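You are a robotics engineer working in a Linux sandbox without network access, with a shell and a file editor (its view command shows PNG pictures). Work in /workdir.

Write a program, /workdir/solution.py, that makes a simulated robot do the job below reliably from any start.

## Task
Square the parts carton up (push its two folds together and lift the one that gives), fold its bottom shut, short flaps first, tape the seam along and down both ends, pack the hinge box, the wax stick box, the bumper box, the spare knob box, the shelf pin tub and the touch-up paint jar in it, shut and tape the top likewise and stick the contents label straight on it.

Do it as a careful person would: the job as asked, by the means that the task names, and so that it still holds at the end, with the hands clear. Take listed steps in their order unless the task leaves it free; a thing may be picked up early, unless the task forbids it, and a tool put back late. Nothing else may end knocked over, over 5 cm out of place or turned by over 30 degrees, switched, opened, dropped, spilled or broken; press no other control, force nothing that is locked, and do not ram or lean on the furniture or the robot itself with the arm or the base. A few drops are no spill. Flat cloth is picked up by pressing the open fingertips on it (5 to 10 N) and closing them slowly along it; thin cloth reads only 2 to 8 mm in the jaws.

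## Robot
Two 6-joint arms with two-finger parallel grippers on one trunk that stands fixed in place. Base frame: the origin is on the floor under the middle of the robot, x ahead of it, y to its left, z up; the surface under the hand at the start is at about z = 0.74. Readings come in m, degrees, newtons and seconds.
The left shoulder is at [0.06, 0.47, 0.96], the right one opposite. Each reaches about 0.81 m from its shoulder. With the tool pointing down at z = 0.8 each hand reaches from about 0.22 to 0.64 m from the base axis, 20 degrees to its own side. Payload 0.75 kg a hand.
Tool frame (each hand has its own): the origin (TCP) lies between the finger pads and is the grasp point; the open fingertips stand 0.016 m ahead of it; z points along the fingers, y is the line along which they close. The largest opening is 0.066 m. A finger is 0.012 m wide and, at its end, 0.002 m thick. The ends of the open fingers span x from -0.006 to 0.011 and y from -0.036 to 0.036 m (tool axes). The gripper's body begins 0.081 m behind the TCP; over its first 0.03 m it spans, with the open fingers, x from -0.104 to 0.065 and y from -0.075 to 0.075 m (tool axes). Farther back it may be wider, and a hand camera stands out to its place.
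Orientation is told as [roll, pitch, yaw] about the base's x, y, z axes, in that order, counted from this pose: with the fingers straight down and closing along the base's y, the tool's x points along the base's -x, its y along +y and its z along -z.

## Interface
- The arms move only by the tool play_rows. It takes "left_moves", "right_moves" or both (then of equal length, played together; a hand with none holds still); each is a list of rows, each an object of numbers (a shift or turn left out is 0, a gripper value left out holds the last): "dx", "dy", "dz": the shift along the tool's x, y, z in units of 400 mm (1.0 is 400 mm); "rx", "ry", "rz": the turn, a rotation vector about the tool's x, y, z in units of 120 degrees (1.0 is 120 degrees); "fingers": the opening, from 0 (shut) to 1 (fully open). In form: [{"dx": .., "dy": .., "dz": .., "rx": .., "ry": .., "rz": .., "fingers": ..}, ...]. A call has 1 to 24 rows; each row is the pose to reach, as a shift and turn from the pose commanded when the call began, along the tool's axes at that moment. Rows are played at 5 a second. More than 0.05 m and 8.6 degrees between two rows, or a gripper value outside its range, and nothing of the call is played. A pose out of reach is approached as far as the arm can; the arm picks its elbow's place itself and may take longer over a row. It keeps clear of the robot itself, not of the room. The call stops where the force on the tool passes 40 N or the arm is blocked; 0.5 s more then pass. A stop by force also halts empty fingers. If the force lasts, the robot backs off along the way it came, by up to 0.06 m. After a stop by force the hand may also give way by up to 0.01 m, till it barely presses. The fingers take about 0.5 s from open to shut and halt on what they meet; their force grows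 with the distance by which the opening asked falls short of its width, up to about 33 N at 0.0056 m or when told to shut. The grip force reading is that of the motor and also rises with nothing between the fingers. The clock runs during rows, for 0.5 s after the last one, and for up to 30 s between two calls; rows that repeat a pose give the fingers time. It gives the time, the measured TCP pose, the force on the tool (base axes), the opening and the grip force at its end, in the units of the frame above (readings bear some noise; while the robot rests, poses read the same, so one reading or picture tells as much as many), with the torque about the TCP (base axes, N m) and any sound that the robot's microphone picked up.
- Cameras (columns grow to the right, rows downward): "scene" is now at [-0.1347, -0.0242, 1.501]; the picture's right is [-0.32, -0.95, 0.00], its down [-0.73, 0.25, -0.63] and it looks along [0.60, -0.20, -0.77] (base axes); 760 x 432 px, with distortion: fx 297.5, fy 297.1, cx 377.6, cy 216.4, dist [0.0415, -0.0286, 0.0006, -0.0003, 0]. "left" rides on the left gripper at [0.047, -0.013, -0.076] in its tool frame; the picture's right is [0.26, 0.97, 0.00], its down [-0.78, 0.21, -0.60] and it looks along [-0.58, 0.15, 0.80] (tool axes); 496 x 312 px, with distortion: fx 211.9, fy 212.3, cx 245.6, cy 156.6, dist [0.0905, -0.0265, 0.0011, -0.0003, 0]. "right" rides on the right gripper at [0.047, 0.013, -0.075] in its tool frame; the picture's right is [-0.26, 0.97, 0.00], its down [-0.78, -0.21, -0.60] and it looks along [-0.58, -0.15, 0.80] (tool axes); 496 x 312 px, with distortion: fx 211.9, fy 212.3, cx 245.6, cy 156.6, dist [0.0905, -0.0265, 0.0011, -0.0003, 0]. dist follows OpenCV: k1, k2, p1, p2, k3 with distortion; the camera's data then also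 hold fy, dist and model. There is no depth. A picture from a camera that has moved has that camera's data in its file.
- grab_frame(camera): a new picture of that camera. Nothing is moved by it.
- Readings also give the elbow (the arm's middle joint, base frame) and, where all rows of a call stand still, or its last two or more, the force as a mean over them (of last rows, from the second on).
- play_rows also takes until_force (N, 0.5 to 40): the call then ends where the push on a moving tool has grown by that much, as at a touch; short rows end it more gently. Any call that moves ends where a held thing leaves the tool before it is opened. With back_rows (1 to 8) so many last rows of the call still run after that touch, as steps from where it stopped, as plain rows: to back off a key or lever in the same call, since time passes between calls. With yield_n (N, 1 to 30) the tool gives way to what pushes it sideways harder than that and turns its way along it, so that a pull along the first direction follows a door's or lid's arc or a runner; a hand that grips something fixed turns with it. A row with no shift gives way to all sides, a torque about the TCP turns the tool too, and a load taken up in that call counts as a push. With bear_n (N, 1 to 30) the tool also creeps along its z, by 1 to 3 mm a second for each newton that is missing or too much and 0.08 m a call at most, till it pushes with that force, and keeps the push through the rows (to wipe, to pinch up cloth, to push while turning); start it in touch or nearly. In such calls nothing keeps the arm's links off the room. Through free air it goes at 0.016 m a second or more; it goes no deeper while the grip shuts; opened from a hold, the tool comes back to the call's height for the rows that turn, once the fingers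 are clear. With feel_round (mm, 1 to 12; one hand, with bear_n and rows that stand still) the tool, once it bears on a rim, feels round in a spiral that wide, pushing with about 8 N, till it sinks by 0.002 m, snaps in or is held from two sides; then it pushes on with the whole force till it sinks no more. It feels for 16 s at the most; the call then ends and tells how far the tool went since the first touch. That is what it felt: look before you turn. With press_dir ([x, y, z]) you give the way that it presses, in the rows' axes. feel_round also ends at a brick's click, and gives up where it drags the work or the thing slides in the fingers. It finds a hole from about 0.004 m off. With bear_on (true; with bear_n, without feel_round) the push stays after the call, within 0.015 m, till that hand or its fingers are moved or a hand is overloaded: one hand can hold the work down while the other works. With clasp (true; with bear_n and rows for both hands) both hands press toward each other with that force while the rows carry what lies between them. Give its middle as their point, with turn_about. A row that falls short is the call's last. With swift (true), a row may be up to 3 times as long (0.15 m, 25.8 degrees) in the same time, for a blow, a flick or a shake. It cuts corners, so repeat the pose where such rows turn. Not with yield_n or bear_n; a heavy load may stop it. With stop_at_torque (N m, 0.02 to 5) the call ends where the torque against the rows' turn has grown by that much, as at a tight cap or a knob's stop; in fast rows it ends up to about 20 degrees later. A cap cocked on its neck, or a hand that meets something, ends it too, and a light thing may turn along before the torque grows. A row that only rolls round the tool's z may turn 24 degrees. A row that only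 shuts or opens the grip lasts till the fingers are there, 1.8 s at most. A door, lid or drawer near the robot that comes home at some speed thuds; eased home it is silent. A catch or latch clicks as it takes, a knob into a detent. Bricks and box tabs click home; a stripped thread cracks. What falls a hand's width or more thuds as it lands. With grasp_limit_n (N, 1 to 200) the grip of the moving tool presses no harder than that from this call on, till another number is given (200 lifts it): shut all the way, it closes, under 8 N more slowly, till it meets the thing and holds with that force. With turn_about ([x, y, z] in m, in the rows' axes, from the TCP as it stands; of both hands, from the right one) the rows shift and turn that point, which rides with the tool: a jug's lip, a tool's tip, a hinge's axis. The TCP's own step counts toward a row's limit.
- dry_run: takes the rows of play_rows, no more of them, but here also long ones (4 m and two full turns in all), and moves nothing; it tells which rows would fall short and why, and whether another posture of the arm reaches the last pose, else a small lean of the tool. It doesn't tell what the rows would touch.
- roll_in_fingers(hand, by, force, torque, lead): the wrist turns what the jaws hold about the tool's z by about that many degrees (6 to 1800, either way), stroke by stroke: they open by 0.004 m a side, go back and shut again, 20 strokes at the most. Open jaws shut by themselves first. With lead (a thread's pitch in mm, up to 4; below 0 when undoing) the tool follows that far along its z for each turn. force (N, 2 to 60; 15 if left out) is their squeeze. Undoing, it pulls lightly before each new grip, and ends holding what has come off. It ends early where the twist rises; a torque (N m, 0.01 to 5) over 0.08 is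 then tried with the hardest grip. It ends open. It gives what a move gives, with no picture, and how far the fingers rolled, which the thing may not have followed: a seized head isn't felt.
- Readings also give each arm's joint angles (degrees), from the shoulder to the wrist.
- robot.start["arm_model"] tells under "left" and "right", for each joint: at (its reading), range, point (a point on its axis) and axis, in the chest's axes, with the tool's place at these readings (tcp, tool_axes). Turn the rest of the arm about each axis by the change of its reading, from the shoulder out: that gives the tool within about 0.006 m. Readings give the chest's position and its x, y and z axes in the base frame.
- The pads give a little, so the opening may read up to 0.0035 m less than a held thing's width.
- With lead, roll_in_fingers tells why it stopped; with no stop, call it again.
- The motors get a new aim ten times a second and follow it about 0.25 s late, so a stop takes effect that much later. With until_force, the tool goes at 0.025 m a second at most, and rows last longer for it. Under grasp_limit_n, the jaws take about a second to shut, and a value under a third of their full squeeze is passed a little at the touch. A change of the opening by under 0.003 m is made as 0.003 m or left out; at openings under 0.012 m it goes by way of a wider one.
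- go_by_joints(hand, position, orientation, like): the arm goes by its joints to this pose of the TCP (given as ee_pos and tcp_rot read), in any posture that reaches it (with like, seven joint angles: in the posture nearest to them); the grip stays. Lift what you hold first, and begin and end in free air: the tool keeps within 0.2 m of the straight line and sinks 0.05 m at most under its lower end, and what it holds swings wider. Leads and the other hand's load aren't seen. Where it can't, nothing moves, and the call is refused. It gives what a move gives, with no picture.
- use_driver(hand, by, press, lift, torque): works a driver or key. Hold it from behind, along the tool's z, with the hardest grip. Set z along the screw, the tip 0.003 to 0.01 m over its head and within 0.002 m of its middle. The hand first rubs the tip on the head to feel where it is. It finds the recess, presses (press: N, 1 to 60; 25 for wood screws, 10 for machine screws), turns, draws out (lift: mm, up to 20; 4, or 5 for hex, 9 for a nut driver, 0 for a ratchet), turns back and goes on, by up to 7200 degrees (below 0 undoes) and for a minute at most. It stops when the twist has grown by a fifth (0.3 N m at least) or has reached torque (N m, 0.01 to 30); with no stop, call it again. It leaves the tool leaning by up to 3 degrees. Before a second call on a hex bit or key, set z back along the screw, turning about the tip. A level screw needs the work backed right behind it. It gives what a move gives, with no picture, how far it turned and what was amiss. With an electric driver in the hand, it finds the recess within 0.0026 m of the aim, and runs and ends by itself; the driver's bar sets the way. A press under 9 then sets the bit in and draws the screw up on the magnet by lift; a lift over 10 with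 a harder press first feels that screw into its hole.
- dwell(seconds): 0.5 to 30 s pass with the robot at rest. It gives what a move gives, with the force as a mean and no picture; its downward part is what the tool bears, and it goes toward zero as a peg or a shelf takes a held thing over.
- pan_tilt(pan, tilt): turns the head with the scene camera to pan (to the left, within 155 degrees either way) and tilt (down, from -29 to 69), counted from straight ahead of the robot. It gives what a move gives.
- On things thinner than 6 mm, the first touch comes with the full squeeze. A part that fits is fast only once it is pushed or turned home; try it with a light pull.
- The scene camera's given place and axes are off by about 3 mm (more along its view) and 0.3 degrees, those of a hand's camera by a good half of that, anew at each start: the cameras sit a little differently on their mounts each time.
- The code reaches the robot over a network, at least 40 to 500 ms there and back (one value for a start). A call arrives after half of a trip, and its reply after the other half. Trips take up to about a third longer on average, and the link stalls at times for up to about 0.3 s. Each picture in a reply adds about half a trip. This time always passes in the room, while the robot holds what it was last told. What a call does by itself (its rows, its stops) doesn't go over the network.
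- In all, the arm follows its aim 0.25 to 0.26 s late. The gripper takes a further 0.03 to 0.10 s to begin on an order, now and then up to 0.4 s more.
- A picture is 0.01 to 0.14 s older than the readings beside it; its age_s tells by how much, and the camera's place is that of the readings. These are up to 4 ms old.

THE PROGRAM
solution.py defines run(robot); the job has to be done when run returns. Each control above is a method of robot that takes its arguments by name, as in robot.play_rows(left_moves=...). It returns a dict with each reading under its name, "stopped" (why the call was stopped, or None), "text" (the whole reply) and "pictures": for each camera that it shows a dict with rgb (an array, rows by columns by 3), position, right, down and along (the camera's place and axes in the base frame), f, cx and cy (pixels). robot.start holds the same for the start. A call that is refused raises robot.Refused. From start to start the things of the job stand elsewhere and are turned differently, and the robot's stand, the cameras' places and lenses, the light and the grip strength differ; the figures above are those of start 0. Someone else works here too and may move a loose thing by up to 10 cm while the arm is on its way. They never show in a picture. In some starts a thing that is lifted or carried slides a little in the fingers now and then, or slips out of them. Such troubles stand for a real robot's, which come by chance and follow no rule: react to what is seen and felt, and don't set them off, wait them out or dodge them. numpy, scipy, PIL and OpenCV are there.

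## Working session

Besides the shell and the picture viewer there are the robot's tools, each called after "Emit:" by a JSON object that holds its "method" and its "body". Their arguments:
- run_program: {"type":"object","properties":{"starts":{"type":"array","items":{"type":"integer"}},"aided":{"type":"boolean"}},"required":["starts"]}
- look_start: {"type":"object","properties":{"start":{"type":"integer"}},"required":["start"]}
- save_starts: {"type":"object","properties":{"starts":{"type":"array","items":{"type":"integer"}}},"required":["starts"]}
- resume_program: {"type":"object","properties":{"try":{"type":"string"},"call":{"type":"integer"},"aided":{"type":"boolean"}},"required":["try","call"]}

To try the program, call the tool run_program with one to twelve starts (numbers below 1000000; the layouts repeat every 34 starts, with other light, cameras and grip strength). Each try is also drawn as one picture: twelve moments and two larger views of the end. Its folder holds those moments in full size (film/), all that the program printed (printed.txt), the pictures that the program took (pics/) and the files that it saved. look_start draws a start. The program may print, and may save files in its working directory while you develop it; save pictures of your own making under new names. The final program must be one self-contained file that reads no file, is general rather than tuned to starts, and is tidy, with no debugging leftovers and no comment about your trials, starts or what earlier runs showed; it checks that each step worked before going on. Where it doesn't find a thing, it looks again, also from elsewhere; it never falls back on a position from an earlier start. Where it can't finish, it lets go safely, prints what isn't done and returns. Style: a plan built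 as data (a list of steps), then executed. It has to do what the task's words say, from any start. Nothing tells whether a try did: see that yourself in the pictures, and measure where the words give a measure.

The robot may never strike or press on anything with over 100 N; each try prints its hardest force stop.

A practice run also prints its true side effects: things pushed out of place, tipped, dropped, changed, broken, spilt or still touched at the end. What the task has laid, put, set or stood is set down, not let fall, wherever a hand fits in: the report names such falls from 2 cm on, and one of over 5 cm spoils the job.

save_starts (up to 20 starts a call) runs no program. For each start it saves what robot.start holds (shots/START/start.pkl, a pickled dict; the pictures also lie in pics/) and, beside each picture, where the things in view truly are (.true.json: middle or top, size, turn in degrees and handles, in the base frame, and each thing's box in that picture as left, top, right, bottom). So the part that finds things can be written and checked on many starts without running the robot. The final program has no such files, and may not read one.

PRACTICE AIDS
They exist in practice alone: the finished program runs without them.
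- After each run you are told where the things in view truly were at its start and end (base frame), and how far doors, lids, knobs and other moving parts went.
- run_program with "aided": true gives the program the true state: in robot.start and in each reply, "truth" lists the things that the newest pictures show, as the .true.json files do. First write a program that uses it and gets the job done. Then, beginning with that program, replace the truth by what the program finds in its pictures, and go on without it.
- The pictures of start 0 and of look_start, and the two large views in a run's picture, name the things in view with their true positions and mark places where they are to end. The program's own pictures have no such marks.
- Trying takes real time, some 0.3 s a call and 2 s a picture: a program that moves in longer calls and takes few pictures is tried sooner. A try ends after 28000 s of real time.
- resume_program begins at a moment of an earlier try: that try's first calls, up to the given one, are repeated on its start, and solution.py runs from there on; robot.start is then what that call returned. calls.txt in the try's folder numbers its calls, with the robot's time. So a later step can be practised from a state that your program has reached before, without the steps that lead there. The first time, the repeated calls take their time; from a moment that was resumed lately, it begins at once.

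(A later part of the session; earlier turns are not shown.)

View /tmp/a.png

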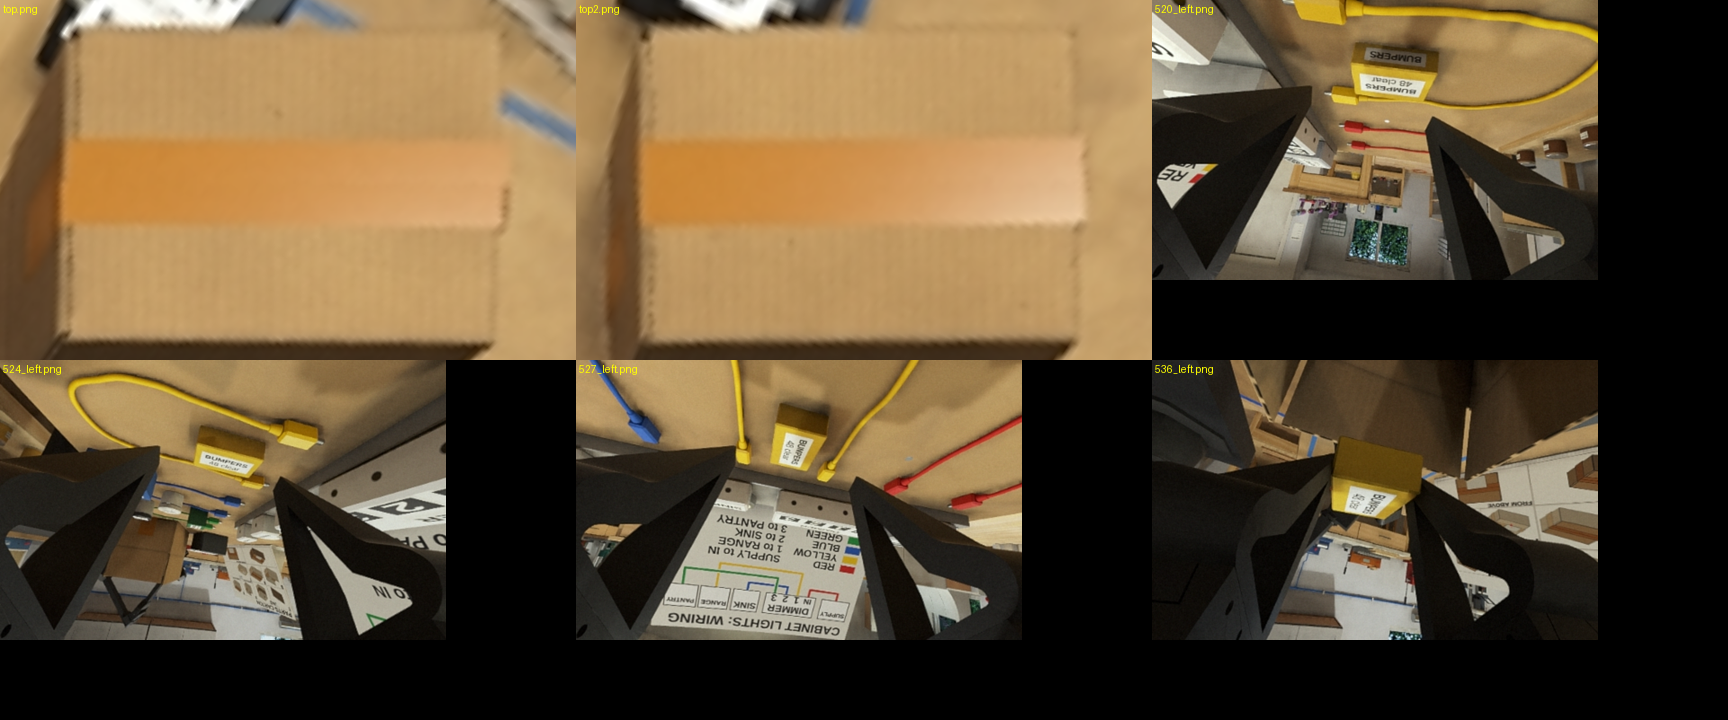

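```bash
cd /workdir && wc -l src/*.py && cat hdr.py && cat src/core.py
```

```text
    10 src/calib.py
   169 src/cam.py
   109 src/carton.py
   436 src/core.py
    87 src/dev.py
    82 src/dev2.py
   170 src/finding.py
   140 src/old_skills.py
   631 src/skills.py
    72 src/steps0.py
    51 src/steps1.py
   116 src/things.py
   161 src/vision.py
   190 src/ways.py
   261 src/world.py
  2685 total
for _f in ('core','world','cam','calib','vision','carton','things','finding','ways','skills','dev','dev2'): exec(compile(open(f'/workdir/src/{_f}.py').read(),_f,'exec'))
from collections import namedtuple
from functools import lru_cache
from itertools import chain as one_by_one

import cv2
import numpy as np
from scipy import ndimage
from scipy.optimize import least_squares, minimize
from scipy.sparse.csgraph import dijkstra
from scipy.spatial.distance import cdist
from scipy.spatial.transform import Rotation

# ---------------------------------------------------------------- geometry

X, Y, Z = np.eye(3)
TABLE = 0.74
DOWN = np.diag([-1.0, 1.0, -1.0])
HANDS = ("left", "right")
OTHER = {"left": "right", "right": "left"}
FULL_OPENING = 0.066


class Trouble(Exception):
    """A step could not be done."""


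class OutOfReach(Trouble):
    """The arm cannot take that pose."""


class Slipped(Trouble):
    """What the hand held has left it."""


def vec(*a):
    return np.array(a, float)


def unit(v):
    return np.asarray(v, float) / np.linalg.norm(v)


def rot(axis, degrees):
    return Rotation.from_rotvec(unit(axis) * np.radians(degrees)).as_matrix()


def turn_of(R):
    """Rotation vector of R, in degrees."""
    return Rotation.from_matrix(R).as_rotvec(degrees=True)


def turned(vector):
    return Rotation.from_rotvec(vector, degrees=True).as_matrix()


def heading(degrees):
    return vec(np.cos(np.radians(degrees)), np.sin(np.radians(degrees)), 0)


def azimuth(v):
    return float(np.degrees(np.arctan2(v[1], v[0])))


def wrap(degrees, period=360.0):
    return (degrees + period / 2) % period - period / 2


def frame(z, y):
    """Tool axes with the fingers along z, closing along y."""
    z = unit(z)
    y = unit(y - np.dot(y, z) * z)
    return np.column_stack([np.cross(y, z), y, z])


def aim(az, down, roll=0.0):
    """Tool axes pointing toward azimuth az and down; at roll 0 the hand camera is underneath."""
    return rot(Z, az) @ rot(Y, 90 + down) @ rot(Z, roll)


def between(a, b, k):
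    return a[0] + (b[0] - a[0]) * k, a[1] @ turned(turn_of(a[1].T @ b[1]) * k)


def steps_needed(a, b, step, turn):
    far = max(np.linalg.norm(b[0] - a[0]) / step, np.linalg.norm(turn_of(a[1].T @ b[1])) / turn)
    return max(1, int(np.ceil(far - 1e-6)))


# ---------------------------------------------------------------- arm kinematics

NOMINAL = {"left": (vec(0.06, 0.47, 0.96), np.eye(3)), "right": (vec(0.06, -0.47, 0.96), np.eye(3))}
MOUNT = dict(NOMINAL)  # where the shoulders truly are; set by the calibration
ELBOW = vec(0.0595, 0.0, 0.3)
UPPER_ARM, ELBOW_LEAN = np.linalg.norm(ELBOW), np.arctan2(ELBOW[0], ELBOW[2])
FOREARM, WRIST_TO_TCP = 0.3, 0.1997
JOINT_RANGE = np.radians([[-175, 175], [-104, 70], [2, 178], [-175, 175], [-105, 126], [-175, 175]])
JOINT_SIGN = {"left": vec(-1, 1, 1, -1, 1, -1), "right": np.ones(6)}
JOINT_FRICTION = np.radians([0.17, 1.0, 0.5, 0.15, 0.23, 0.2])
JOINT_STIFFNESS = vec(170, 230, 200, 60, 110, 25)


def about_z(a):
    c, s = np.cos(a), np.sin(a)
    return np.array([[c, -s, 0], [s, c, 0], [0, 0, 1]])


def about_y(a):
    c, s = np.cos(a), np.sin(a)
    return np.array([[c, 0, s], [0, 1, 0], [-s, 0, c]])


def chain(hand, q, mounts=MOUNT):
    """Point and axis of each joint, and the tool pose."""
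    shoulder, base = mounts[hand]
    R0 = base @ about_z(q[0])
    R1 = R0 @ about_y(q[1])
    R2 = R1 @ about_y(q[2])
    R3 = R2 @ about_z(q[3])
    R = R3 @ about_y(q[4]) @ about_z(q[5])
    elbow = shoulder + R1 @ ELBOW
    wrist = elbow + FOREARM * R2[:, 2]
    points = np.array([shoulder, shoulder, elbow, wrist, wrist, wrist])
    axes = np.array([base[:, 2], R0[:, 1], R0[:, 1], R2[:, 2], R3[:, 1], R[:, 2]])
    return points, axes, (wrist + WRIST_TO_TCP * R[:, 2], R)


def fk(hand, q, mounts=MOUNT):
    return chain(hand, q, mounts)[2]


def ik(hand, p, R, near=None):
    """Joint angles for a tool pose, in the wrist posture nearest to `near`."""
    shoulder, base = MOUNT[hand]
    w = (p - WRIST_TO_TCP * R[:, 2] - shoulder) @ base
    cosine = (w @ w - UPPER_ARM ** 2 - FOREARM ** 2) / (2 * UPPER_ARM * FOREARM)
    if abs(cosine) > 1:
        raise OutOfReach(f"the {hand} arm does not reach {np.round(p, 3)}")
    bend = np.arccos(cosine)
    q0 = np.arctan2(w[1], w[0])
    q1 = (np.arctan2(np.hypot(w[0], w[1]), w[2]) - ELBOW_LEAN
          - np.arctan2(FOREARM * np.sin(bend), UPPER_ARM + FOREARM * cosine))
    q2 = bend + ELBOW_LEAN
    W = (base @ about_z(q0) @ about_y(q1 + q2)).T @ R
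    q3, q4, q5 = np.arctan2(W[1, 2], W[0, 2]), np.arccos(np.clip(W[2, 2], -1, 1)), np.arctan2(W[2, 1], -W[2, 0])
    q = vec(q0, q1, q2, q3, q4, q5)
    if near is None:
        return q
    return min((q, other_wrist(q)), key=lambda s: np.abs(s - near).sum())


def other_wrist(q):
    """The second wrist posture that gives the same tool pose."""
    return vec(*q[:3], q[3] - np.copysign(np.pi, q[3]), -q[4], q[5] - np.copysign(np.pi, q[5]))


def densify(poses, step=0.03, turn=6.5):
    out = [poses[0]]
    for a, b in zip(poses, poses[1:]):
        n = steps_needed(a, b, step, turn)
        out += [between(a, b, (i + 1) / n) for i in range(n)]
    return out


def joints_along(hand, poses, q):
    path = []
    for p, R in poses:
        before, q = q, ik(hand, p, R, near=q)
        if np.abs(q - before).max() > 0.9 or np.any(q < JOINT_RANGE[:, 0]) or np.any(q > JOINT_RANGE[:, 1]):
            raise OutOfReach(f"the {hand} arm's joints cannot follow to {np.round(p, 3)}")
        path.append(q)
    return path


def postures_for(hand, poses):
    """The joint paths that follow all the poses, as (margin, path), best first."""
    poses, found = densify([pose[:2] for pose in poses]), []
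    first = ik(hand, *poses[0])
    for q in (first, other_wrist(first)):
        try:
            path = joints_along(hand, poses, q)
            found.append((min(map(joint_margin, path)), path))
        except OutOfReach:
            pass
    if not found:
        raise OutOfReach(f"the {hand} arm cannot follow the way from {np.round(poses[0][0], 3)}")
    return sorted(found, key=lambda f: -f[0])


def joint_margin(q):
    """Degrees left to the nearest joint limit, full stretch or straight wrist."""
    left = min((q - JOINT_RANGE[:, 0]).min(), (JOINT_RANGE[:, 1] - q).min(), q[2] - ELBOW_LEAN - 0.12, abs(q[4]) - 0.1)
    return float(np.degrees(left))


def joint_torques(hand, q, force, at):
    points, axes, _ = chain(hand, q)
    return np.cross(axes, at - points) @ force


def sag(hand, q, load):
    """How far the soft joints give under the arm's own weight and a load (newtons, place in the tool frame)."""
    points, axes, (p, R) = chain(hand, q)
    own = (joint_torques(hand, q, -5.5 * Z, points[2]) * [0, 1, 0, 0, 0, 0]
           + joint_torques(hand, q, -6.9 * Z, (points[2] + points[3]) / 2) * [0, 1, 1, 0, 0, 0]
           + joint_torques(hand, q, -8.8 * Z, points[3] + 0.08 * R[:, 2]))
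    give = np.radians(own * [0, 0.2, 0.17, 0, 0, 0] + [0, -0.72, -0.58, 0, 0, 0])
    return give + joint_torques(hand, q, -load[0] * Z, p + R @ load[1]) / JOINT_STIFFNESS


# ---------------------------------------------------------------- motion

NO_LOAD = (0.0, np.zeros(3))


def halted(reply):
    return bool(reply["stopped"]) or "now the measured one" in reply["text"]


class Arm:
    """One arm's state. Poses are true ones: the readings corrected by the calibrated joint offsets."""

    def __init__(self, hand, reply):
        self.hand = hand
        self.offset = np.zeros(6)
        self.load = NO_LOAD
        self.point = np.zeros(3)
        self.read(reply)
        self.resync()

    def read(self, reply):
        hand = self.hand
        angles = np.radians(np.delete(reply[hand + "_joint angles"], 2))
        self.angles = angles * JOINT_SIGN[hand]
        self.reading = (np.array(reply[hand + "_ee_pos"], float),
                        Rotation.from_euler("xyz", reply[hand + "_tcp_rot"], degrees=True).as_matrix() @ DOWN)
        self.opening = reply[hand + "_opening"]
        self.force = np.array(reply[hand + "_contact_force"], float)

    def resync(self):
        """Take the measured pose as the commanded one, as the robot does after a stop."""
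        self.sent = self.reading
        self.goal = self.q
        self.trim = np.zeros(6)
        self.push = np.zeros(3)

    @property
    def pose(self):
        (p0, R0), (p1, R1) = fk(self.hand, self.angles, NOMINAL), fk(self.hand, self.angles + self.offset)
        return self.reading[0] + p1 - p0, R1 @ R0.T @ self.reading[1]

    @property
    def q(self):
        rough = self.angles + self.offset
        try:
            fine = ik(self.hand, *self.pose, near=rough)
        except OutOfReach:
            return rough
        return fine if np.abs(fine - rough).max() < 0.006 else rough

    @property
    def target(self):
        return fk(self.hand, self.goal)

    def command(self, q, lead, push):
        """The pose to send so that the soft joints come to q while the tool pushes; lead overcomes their friction."""
        c = q - self.offset - sag(self.hand, q, self.load) + self.trim + lead * JOINT_FRICTION
        p, R = fk(self.hand, q)
        c += joint_torques(self.hand, q, push, p + R @ self.point) / JOINT_STIFFNESS
        c[2] = max(c[2], ELBOW_LEAN + 0.08)
        return fk(self.hand, np.clip(c, JOINT_RANGE[:, 0] + 0.01, JOINT_RANGE[:, 1] - 0.01), NOMINAL)

    def commands(self, path, start, pushes):
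        lead, out = np.zeros(6), []
        for before, q, push in zip([start] + path, path, pushes):
            lead = np.clip(lead + (q - before) / np.radians(0.12), -1, 1)
            out.append(self.command(q, lead, push))
        return out + [out[-1], self.command(path[-1], np.zeros(6), pushes[-1])]


class Rig:
    """Moves both arms and takes pictures."""

    def __init__(self, robot):
        self.robot = robot
        self.arm = {hand: Arm(hand, robot.start) for hand in HANDS}
        self.reply = robot.start
        self.held = {hand: None for hand in HANDS}
        self.camera_fix = {name: np.zeros(6) for name in ("scene",) + HANDS}

    def call(self, name, **arguments):
        reply = getattr(self.robot, name)(**arguments)
        if "left_ee_pos" in reply:
            self.reply = reply
            for arm in self.arm.values():
                arm.read(reply)
        return reply

    def pose(self, hand):
        return self.arm[hand].pose

    def target(self, hand):
        return self.arm[hand].target

    def send(self, poses, fingers, **options):
        """Play commanded poses (hand: list); False if the robot stopped or fell short."""
        rows = {hand: [] for hand in poses}
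        for k in range(len(next(iter(poses.values())))):
            last = {hand: rows[hand][-1] if k else self.arm[hand].sent for hand in poses}
            n = max(steps_needed(last[hand], poses[hand][k], 0.048, 8.3) for hand in poses)
            for hand in poses:
                rows[hand] += [between(last[hand], poses[hand][k], (i + 1) / n) for i in range(n)]
        for first in range(0, len(next(iter(rows.values()))), 24):
            moves = {}
            for hand in rows:
                p0, R0 = self.arm[hand].sent
                moves[hand + "_moves"] = [
                    dict(zip(("dx", "dy", "dz", "rx", "ry", "rz"),
                             np.r_[R0.T @ (p - p0) / 0.4, turn_of(R0.T @ R) / 120].tolist()),
                         **({} if fingers.get(hand) is None else {"fingers": float(fingers[hand])}))
                    for p, R in rows[hand][first:first + 24]]
            reply = self.call("play_rows", **moves, **options)
            for hand in rows:
                if halted(reply):
                    self.arm[hand].resync()
                else:
                    self.arm[hand].sent = rows[hand][first:first + 24][-1]
            if halted(reply):
                self.check_grips()
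                return False
            short = [hand for hand in rows if hand + " hand out of reach" in reply["text"]]
            for hand in short:
                self.arm[hand].resync()
                self.by_joints(hand, self.arm[hand].goal)
            if short:
                return False
        return True

    def follow(self, paths, fingers=None, start=None, pushes=None, **options):
        """Follow joint paths (hand: list of joint vectors) of equal length."""
        poses = {}
        for hand, path in paths.items():
            arm = self.arm[hand]
            push = pushes[hand] if pushes else [np.zeros(3)] * len(path)
            poses[hand] = arm.commands(path, (start or {}).get(hand, arm.goal), push)
            arm.goal, arm.push = path[-1], push[-1]
        return self.send(poses, fingers or {}, **options)

    def trace(self, ways, step=0.03, turn=6.5, fingers=None, **options):
        """Move straight through waypoints, both hands in step. A waypoint is a pose, with or without a force to exert."""
        dense, pushes = {hand: [] for hand in ways}, {hand: [] for hand in ways}
        last = {hand: (*self.target(hand), self.arm[hand].push) for hand in ways}
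        for k in range(len(next(iter(ways.values())))):
            new = {hand: (*ways[hand][k], np.zeros(3))[:3] for hand in ways}
            n = max(max(steps_needed(last[hand], new[hand], step, turn), int(np.linalg.norm(new[hand][2] - last[hand][2]) / 5))
                    for hand in ways)
            for hand in ways:
                dense[hand] += [between(last[hand], new[hand], (i + 1) / n) for i in range(n)]
                pushes[hand] += list(np.linspace(last[hand][2], new[hand][2], n + 1)[1:])
            last = new
        paths = {hand: joints_along(hand, dense[hand], self.arm[hand].goal) for hand in ways}
        return self.follow(paths, fingers, pushes=pushes, **options)

    def go(self, hand, p=None, R=None, fingers=None, **options):
        now = self.target(hand)
        pose = (now[0] if p is None else np.asarray(p, float), now[1] if R is None else R)
        return self.trace({hand: [pose]}, fingers={hand: fingers}, **options)

    def shift(self, hand, by, **options):
        return self.go(hand, self.target(hand)[0] + by, **options)

    def swing_path(self, hand, q, least=1):
        q0 = self.arm[hand].goal
        n = max(least, int(np.degrees(np.abs(q - q0).max()) / 9) + 1)
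        while True:
            path = [q0 + (q - q0) * k / n for k in range(n + 1)]
            poses = [fk(hand, s) for s in path]
            if all(steps_needed(a, b, 0.036, 7.0) == 1 for a, b in zip(poses, poses[1:])):
                return path[1:]
            n += 1 + n // 8

    def swing(self, poses, fingers=None, **options):
        """Move by the joints to poses (hand: pose)."""
        goals = {hand: ik(hand, *pose) for hand, pose in poses.items()}
        n = max(len(self.swing_path(hand, q)) for hand, q in goals.items())
        paths = {hand: self.swing_path(hand, q, n) for hand, q in goals.items()}
        n = max(map(len, paths.values()))
        return self.follow({hand: path + path[-1:] * (n - len(path)) for hand, path in paths.items()}, fingers, **options)

    def by_joints(self, hand, q):
        """Go straight by the joints, also through a straight wrist; None if the robot refuses."""
        arm = self.arm[hand]
        p, R = arm.command(q, np.zeros(6), np.zeros(3))
        like = np.insert(np.degrees(q - arm.offset) * JOINT_SIGN[hand], 2, 0.0)
        try:
            reply = self.call("go_by_joints", hand=hand, position=p.tolist(), like=like.tolist(),
                              orientation=Rotation.from_matrix(R @ DOWN.T).as_euler("xyz", degrees=True).tolist())
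        except self.robot.Refused:
            return None
        arm.sent, arm.goal = (p, R), q
        if halted(reply):
            arm.resync()
            self.check_grips()
        return not halted(reply)

    def check_grips(self):
        for hand in HANDS:
            if self.held[hand] is not None and f"({hand} hand): the held thing left" in self.reply["text"]:
                self.let_go(hand)
                raise Slipped(f"something slipped out of the {hand} hand")

    def let_go(self, hand):
        self.held[hand], self.arm[hand].load, self.arm[hand].point = None, NO_LOAD, np.zeros(3)

    def settle(self, hand, within=0.002, tries=3):
        """In free air: work off what is left between the target and the measured pose."""
        arm = self.arm[hand]
        for attempt in range(tries):
            (p, R), (p1, R1) = arm.pose, arm.target
            if np.linalg.norm(p1 - p) < within and np.linalg.norm(turn_of(R1 @ R.T)) < 0.7:
                break
            q = arm.q
            arm.trim = np.clip(arm.trim + (0.8 if attempt else 0.6) * (arm.goal - q), -0.05, 0.05)
            if not self.follow({hand: [arm.goal]}, start={hand: q}):
                break

    def grip(self, hand, opening, rows=4, **options):
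        """Set the fingers (0 shut, 1 open) and return their opening in metres."""
        self.send({hand: [self.arm[hand].sent] * rows}, {hand: min(opening, 1.0)}, **options)
        return self.arm[hand].opening

    def picture(self, camera):
        view = View(self.call("grab_frame", camera=camera)["pictures"][camera])
        if camera in HANDS:
            view.carry(self.arm[camera].reading, self.pose(camera))
        view.p, view.R = view.adjusted(self.camera_fix[camera])
        return view
```

```bash
cd /workdir && cat src/world.py
```

```text
# ---------------------------------------------------------------- what the arms must keep clear of

def block(centre, size, R=np.eye(3)):
    return np.asarray(centre, float), R, np.asarray(size, float) / 2


def stacked(blocks):
    return tuple(np.array(part) for part in zip(*blocks))


def distances(points, stack):
    """Distance from each point to the nearest of the stacked blocks."""
    centre, R, half = stack
    beyond = np.abs((points[None] - centre[:, None]) @ R) - half[:, None]
    return (np.sqrt((np.maximum(beyond, 0) ** 2).sum(2)) + np.minimum(beyond.max(2), 0)).min(0)


def gap_to(balls, stack):
    return float((distances(balls[0], stack) - balls[1]).min())


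FINGER_BALLS = 16


@lru_cache(256)
def gripper_balls(hand, opening):
    """The gripper as balls (x, y, z, radius) in the tool frame, the fingers' first."""
    finger = [(0.002, 0.0, 0.011, 0.004), (0.002, 0.0, 0.0, 0.006), (0.001, 0.002, -0.015, 0.008), (0.0, 0.004, -0.032, 0.011),
              (-0.006, 0.008, -0.05, 0.013), (0.006, 0.008, -0.05, 0.013), (-0.012, 0.01, -0.068, 0.014), (0.012, 0.01, -0.068, 0.014)]
    balls = [(x, side * (opening / 2 + y), z, r) for x, y, z, r in finger for side in (1, -1)]
    balls += [(x, y, z, 0.008) for x in (-0.025, 0.0, 0.025) for y in np.linspace(-0.067, 0.067, 8) for z in (-0.089, -0.105)]
    balls += [(0.047, -0.013 if hand == "left" else 0.013, -0.088, 0.018), (-0.08, 0.0, -0.105, 0.027), (-0.05, 0.0, -0.13, 0.018),
              (0.0, 0.0, -0.135, 0.036), (0.0, 0.0, -0.17, 0.036)]
    return np.array(balls)


def arm_balls(hand, q, opening, held=None, mounts=MOUNT):
    """Centres and radii of balls that fill the arm and what it holds (balls in the tool frame)."""
    points, _, (p, R) = chain(hand, q, mounts)
    tool = gripper_balls(hand, round(opening, 3))
    if held is not None:
        tool = np.vstack([tool, held])
    fore = points[3] + np.linspace(0, 1, 8)[:, None] * (points[2] - points[3])
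    upper = points[2] + np.linspace(0.2, 0.8, 4)[:, None] * (points[1] - points[2])
    return (np.vstack([p + tool[:, :3] @ R.T, fore, upper]),
            np.r_[tool[:, 3], 0.036, 0.036, 0.036, 0.034, 0.034, 0.04, 0.05, 0.055, [0.045] * 4])


def gap_between(a, b):
    return float((cdist(a[0], b[0]) - a[1][:, None] - b[1]).min())


CAMERA_PLACE = {"left": vec(0.047, -0.013, -0.076), "right": vec(0.047, 0.013, -0.076)}
CAMERA_AXIS = {"left": vec(-0.5, 0.14, 0.85), "right": vec(-0.5, -0.14, 0.85)}
ROBOT_BLOCKS = [block((-0.12, 0, 0.72), (0.6, 1.2, 0.2)), block((-0.17, 0, 1.25), (0.14, 0.14, 0.9)),
                block((0.04, 0.47, 0.85), (0.2, 0.18, 0.1)), block((0.04, -0.47, 0.85), (0.2, 0.18, 0.1))]


ROBOT_STACK = stacked(ROBOT_BLOCKS)


def shortest_way(nodes, free):
    """The cheapest chain of joint vectors from nodes[0] to nodes[1] such that free(a, b) holds for each leg, or None."""
    nodes = np.array(nodes)
    weighted = nodes * [1.6, 1.8, 1.3, 0.6, 0.7, 0.4]
    cost = cdist(weighted, weighted) + 0.12 + 0.8 * (np.outer(nodes[:, 4], nodes[:, 4]) < 0)
    checked = set()
    for _ in range(600):
        length, before = dijkstra(cost, indices=1, return_predecessors=True)
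        if np.isinf(length[0]):
            break
        way = [0]
        while way[-1] != 1:
            way.append(before[way[-1]])
        for a, b in zip(way, way[1:]):
            if (a, b) not in checked and not free(nodes[a], nodes[b]):
                cost[a, b] = cost[b, a] = np.inf
                break
            checked.add((a, b))
        else:
            return list(nodes[way])
    return None


def way_points(hand, start, goal, rng, count):
    """Postures worth passing: above and behind both ends, and others raised between them."""
    found = []
    for q in (start, goal):
        p, R = fk(hand, q)
        for shift in (0.05 * Z, 0.11 * Z, 0.2 * Z, -0.05 * R[:, 2], 0.06 * Z - 0.06 * R[:, 2], 0.13 * Z - 0.1 * R[:, 2]):
            try:
                found.append(ik(hand, p + shift, R, near=q))
            except OutOfReach:
                pass
        found += [q + [0, -0.2, 0, 0, 0, 0], q + [0, -0.45, 0.2, 0, 0, 0]]
    found += [start + (goal - start) * k + [0, -up, up / 3, 0, 0, 0] for k in (0.3, 0.5, 0.7) for up in (0.2, 0.45)]
    found += [start + (goal - start) * rng.random() + rng.normal(0, 1, 6) * [0.3, 0.25, 0.3, 0.4, 0.4, 0.5] + [0, -0.25, 0, 0, 0, 0]
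              for _ in range(count)]
    return [q for q in found if joint_margin(q) > 6]


def best_of(options, ratings, enough):
    """The option with the best least rating; ratings(option) yields them. The search is content with less as it goes on."""
    best = -0.5, None
    for count, option in enumerate(options):
        least = np.inf
        for rating in ratings(option):
            least = min(least, rating)
            if least <= best[0]:
                break
        else:
            best = least, option
        if best[0] >= enough * 0.997 ** count:
            break
    if count > 6 or not isinstance(option, int): print('  best', round(best[0], 4), count)  # DEV
    return best


def places_round(x, y, yaw, reach, turns):
    """Places and yaws near these, the nearest first."""
    options = [(dx, dy, turn) for dx in np.arange(reach[0], reach[1], 0.012) for dy in np.arange(reach[2], reach[3], 0.015) for turn in turns]
    return [(vec(x + dx, y + dy, TABLE), yaw + turn) for dx, dy, turn in sorted(options, key=lambda o: np.linalg.norm(o * vec(1, 1, 0.003)))]


class Planner(Rig):
    """A rig that knows what stands around it."""

    def __init__(self, robot):
        super().__init__(robot)
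        self.things = {"robot": ROBOT_BLOCKS, "bench": [block((0.8, 0, TABLE - 0.05), (1.2, 3.0, 0.1))]}
        self.rng = np.random.default_rng(0)

    def balls(self, hand, q=None, opening=None, as_read=False):
        arm = self.arm[hand]
        q, opening = arm.goal if q is None else q, arm.opening if opening is None else opening
        return arm_balls(hand, q - as_read * arm.offset, opening, self.held[hand], NOMINAL if as_read else MOUNT)

    def look(self, camera):
        view = self.picture(camera)
        balls = [arm_balls(hand, arm.q, arm.opening) for hand, arm in self.arm.items()]
        return Sight(view, [np.concatenate(parts) for parts in zip(*balls)])

    def blocks(self, skip=()):
        return [b for name, group in self.things.items() if name not in skip for b in group]

    def gauge(self, hand, opening=None, skip=(), other=True, more=()):
        """A function of the joint angles: the least distance from the arm to the things and to the other arm.

        The robot guards its own body by the joints' readings, so that is checked for the readings as well."""
        stack = stacked(self.blocks(skip) + list(more))
        mate_true, mate_read = self.balls(OTHER[hand]), self.balls(OTHER[hand], as_read=True)

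        def room(q):
            true, read = self.balls(hand, q, opening), self.balls(hand, q, opening, True)
            least = min(gap_to(true, stack), gap_to(read, ROBOT_STACK))
            least = min(least, (true[0][FINGER_BALLS:, 2] - true[1][FINGER_BALLS:]).min() - TABLE)
            return min(least, gap_between(true, mate_true) - 0.005, gap_between(read, mate_read)) if other else least

        return room

    def rate(self, hand, way, fingers, skip=(), more=()):
        """How much room there is along a way, a degree to a joint's limit counting as 1.5 mm."""
        try:
            margin, path = postures_for(hand, way)[0]
        except OutOfReach:
            return -1.0
        room = self.gauge(hand, fingers * FULL_OPENING, skip, False, more)
        return min(0.0015 * margin, *map(room, path[::-2] + path[:1]))

    @staticmethod
    def reach(hand, way):
        """Like rate, for the joints alone."""
        try:
            return 0.0015 * postures_for(hand, way)[0][0]
        except OutOfReach:
            return -1.0

    def rate_both(self, ways, fingers, skip=()):
        """Like rate, for both hands moving in step."""
        least = min(self.rate(hand, ways[hand], fingers[hand], skip) for hand in HANDS)
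        for poses in zip(*(ways[hand] for hand in HANDS)) if least > 0 else ():
            for as_read in (False, True):
                least = min(least, 0.004 + gap_between(*(self.balls(hand, ik(hand, *pose[:2]), fingers[hand] * FULL_OPENING, as_read)
                                                         for hand, pose in zip(HANDS, poses))))
        return least

    def clearance(self, points, skip=()):
        return float(distances(points, stacked(self.blocks(("bench", "carton") + skip))).min())

    def transfer(self, hand, q, fingers=None):
        """Bring the arm to joint angles q through free air."""
        arm = self.arm[hand]
        if fingers is not None and fingers * FULL_OPENING < arm.opening - 0.003:
            self.grip(hand, fingers, 2)
        room = self.gauge(hand, arm.opening if fingers is None else fingers * FULL_OPENING)
        for count in (0, 30, 80, 80):
            ends = [(self.balls(hand, s)[0], min(room(s), 0.03) - 0.003) for s in (arm.goal, q)]

            def fits(s):
                centres = self.balls(hand, s)[0]
                return room(s) >= min([0.03] + [least + 0.15 * np.abs(centres - end).max() for end, least in ends])

            def free(a, b):
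                n = int(np.abs(self.balls(hand, a)[0] - self.balls(hand, b)[0]).max() / 0.015 + np.abs(a - b).max() / 0.2) + 2
                return all(fits(a + (b - a) * k / n) for k in sorted(range(1, n), key=lambda k: -(k & -k)))

            way = shortest_way([arm.goal, q] + list(filter(fits, way_points(hand, arm.goal, q, self.rng, count))), free)
            if way and all(self.leg(hand, b, fingers) for b in way[1:]):
                return
        raise Trouble(f"the {hand} arm finds no free way")

    def leg(self, hand, q, fingers):
        """Go straight by the joints; where the wrist is nearly straight, rows cannot tell the joints' way."""
        path = self.swing_path(hand, q)
        bent = [abs(s[4]) > 0.2 for s in [self.arm[hand].goal] + path]
        first = 0
        while first < len(path):
            last = first + 1
            if bent[first] and bent[last]:
                while last < len(path) and bent[last + 1]:
                    last += 1
                went = self.follow({hand: path[first:last]}, {hand: fingers})
            else:
                while last < len(path) and not bent[last] and (last < first + 6 or abs(path[last - 1][4]) < 0.12):
                    last += 1
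                went = self.by_joints(hand, path[last - 1])
                if went is None:
                    went = self.follow({hand: path[first:last]}, {hand: fingers})
            if not went or np.abs(self.arm[hand].q - self.arm[hand].goal).max() > 0.3:
                self.arm[hand].goal = self.arm[hand].q
                return False
            first = last
        if fingers is not None and abs(fingers * FULL_OPENING - self.arm[hand].opening) > 0.004:
            self.grip(hand, fingers, 2)
        return True

    def make_ready(self, hand, poses, fingers=None):
        """Go to the first of the poses, in the wrist posture that can follow them all."""
        now = self.arm[hand].goal
        _, path = max(postures_for(hand, poses), key=lambda f: min(f[0], 10) - np.abs(f[1][0] - now).sum())
        self.transfer(hand, path[0], fingers)

    def view_from(self, hand, eye, point):
        """Take a picture of a point with a hand's camera from about the place `eye`."""
        now, room, options = self.arm[hand].goal, self.gauge(hand, FULL_OPENING), []
        along = unit(point - eye)
        for spin in range(0, 360, 20):
            R = rot(along, spin) @ frame(along, np.cross(Z + 0.01 * X, along)) @ frame(CAMERA_AXIS[hand], Y).T
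            try:
                first = ik(hand, eye - R @ CAMERA_PLACE[hand], R)
            except OutOfReach:
                continue
            options += [(np.abs(q - now).sum(), q) for q in (first, other_wrist(first))
                        if joint_margin(q) > 8 and room(q) > 0.025]
        if not options:
            raise OutOfReach(f"the {hand} camera cannot look from {np.round(eye, 2)}")
        self.transfer(hand, min(options, key=lambda option: option[0])[1], 1)
        self.call("dwell", seconds=0.5)
        return self.look(hand)
```

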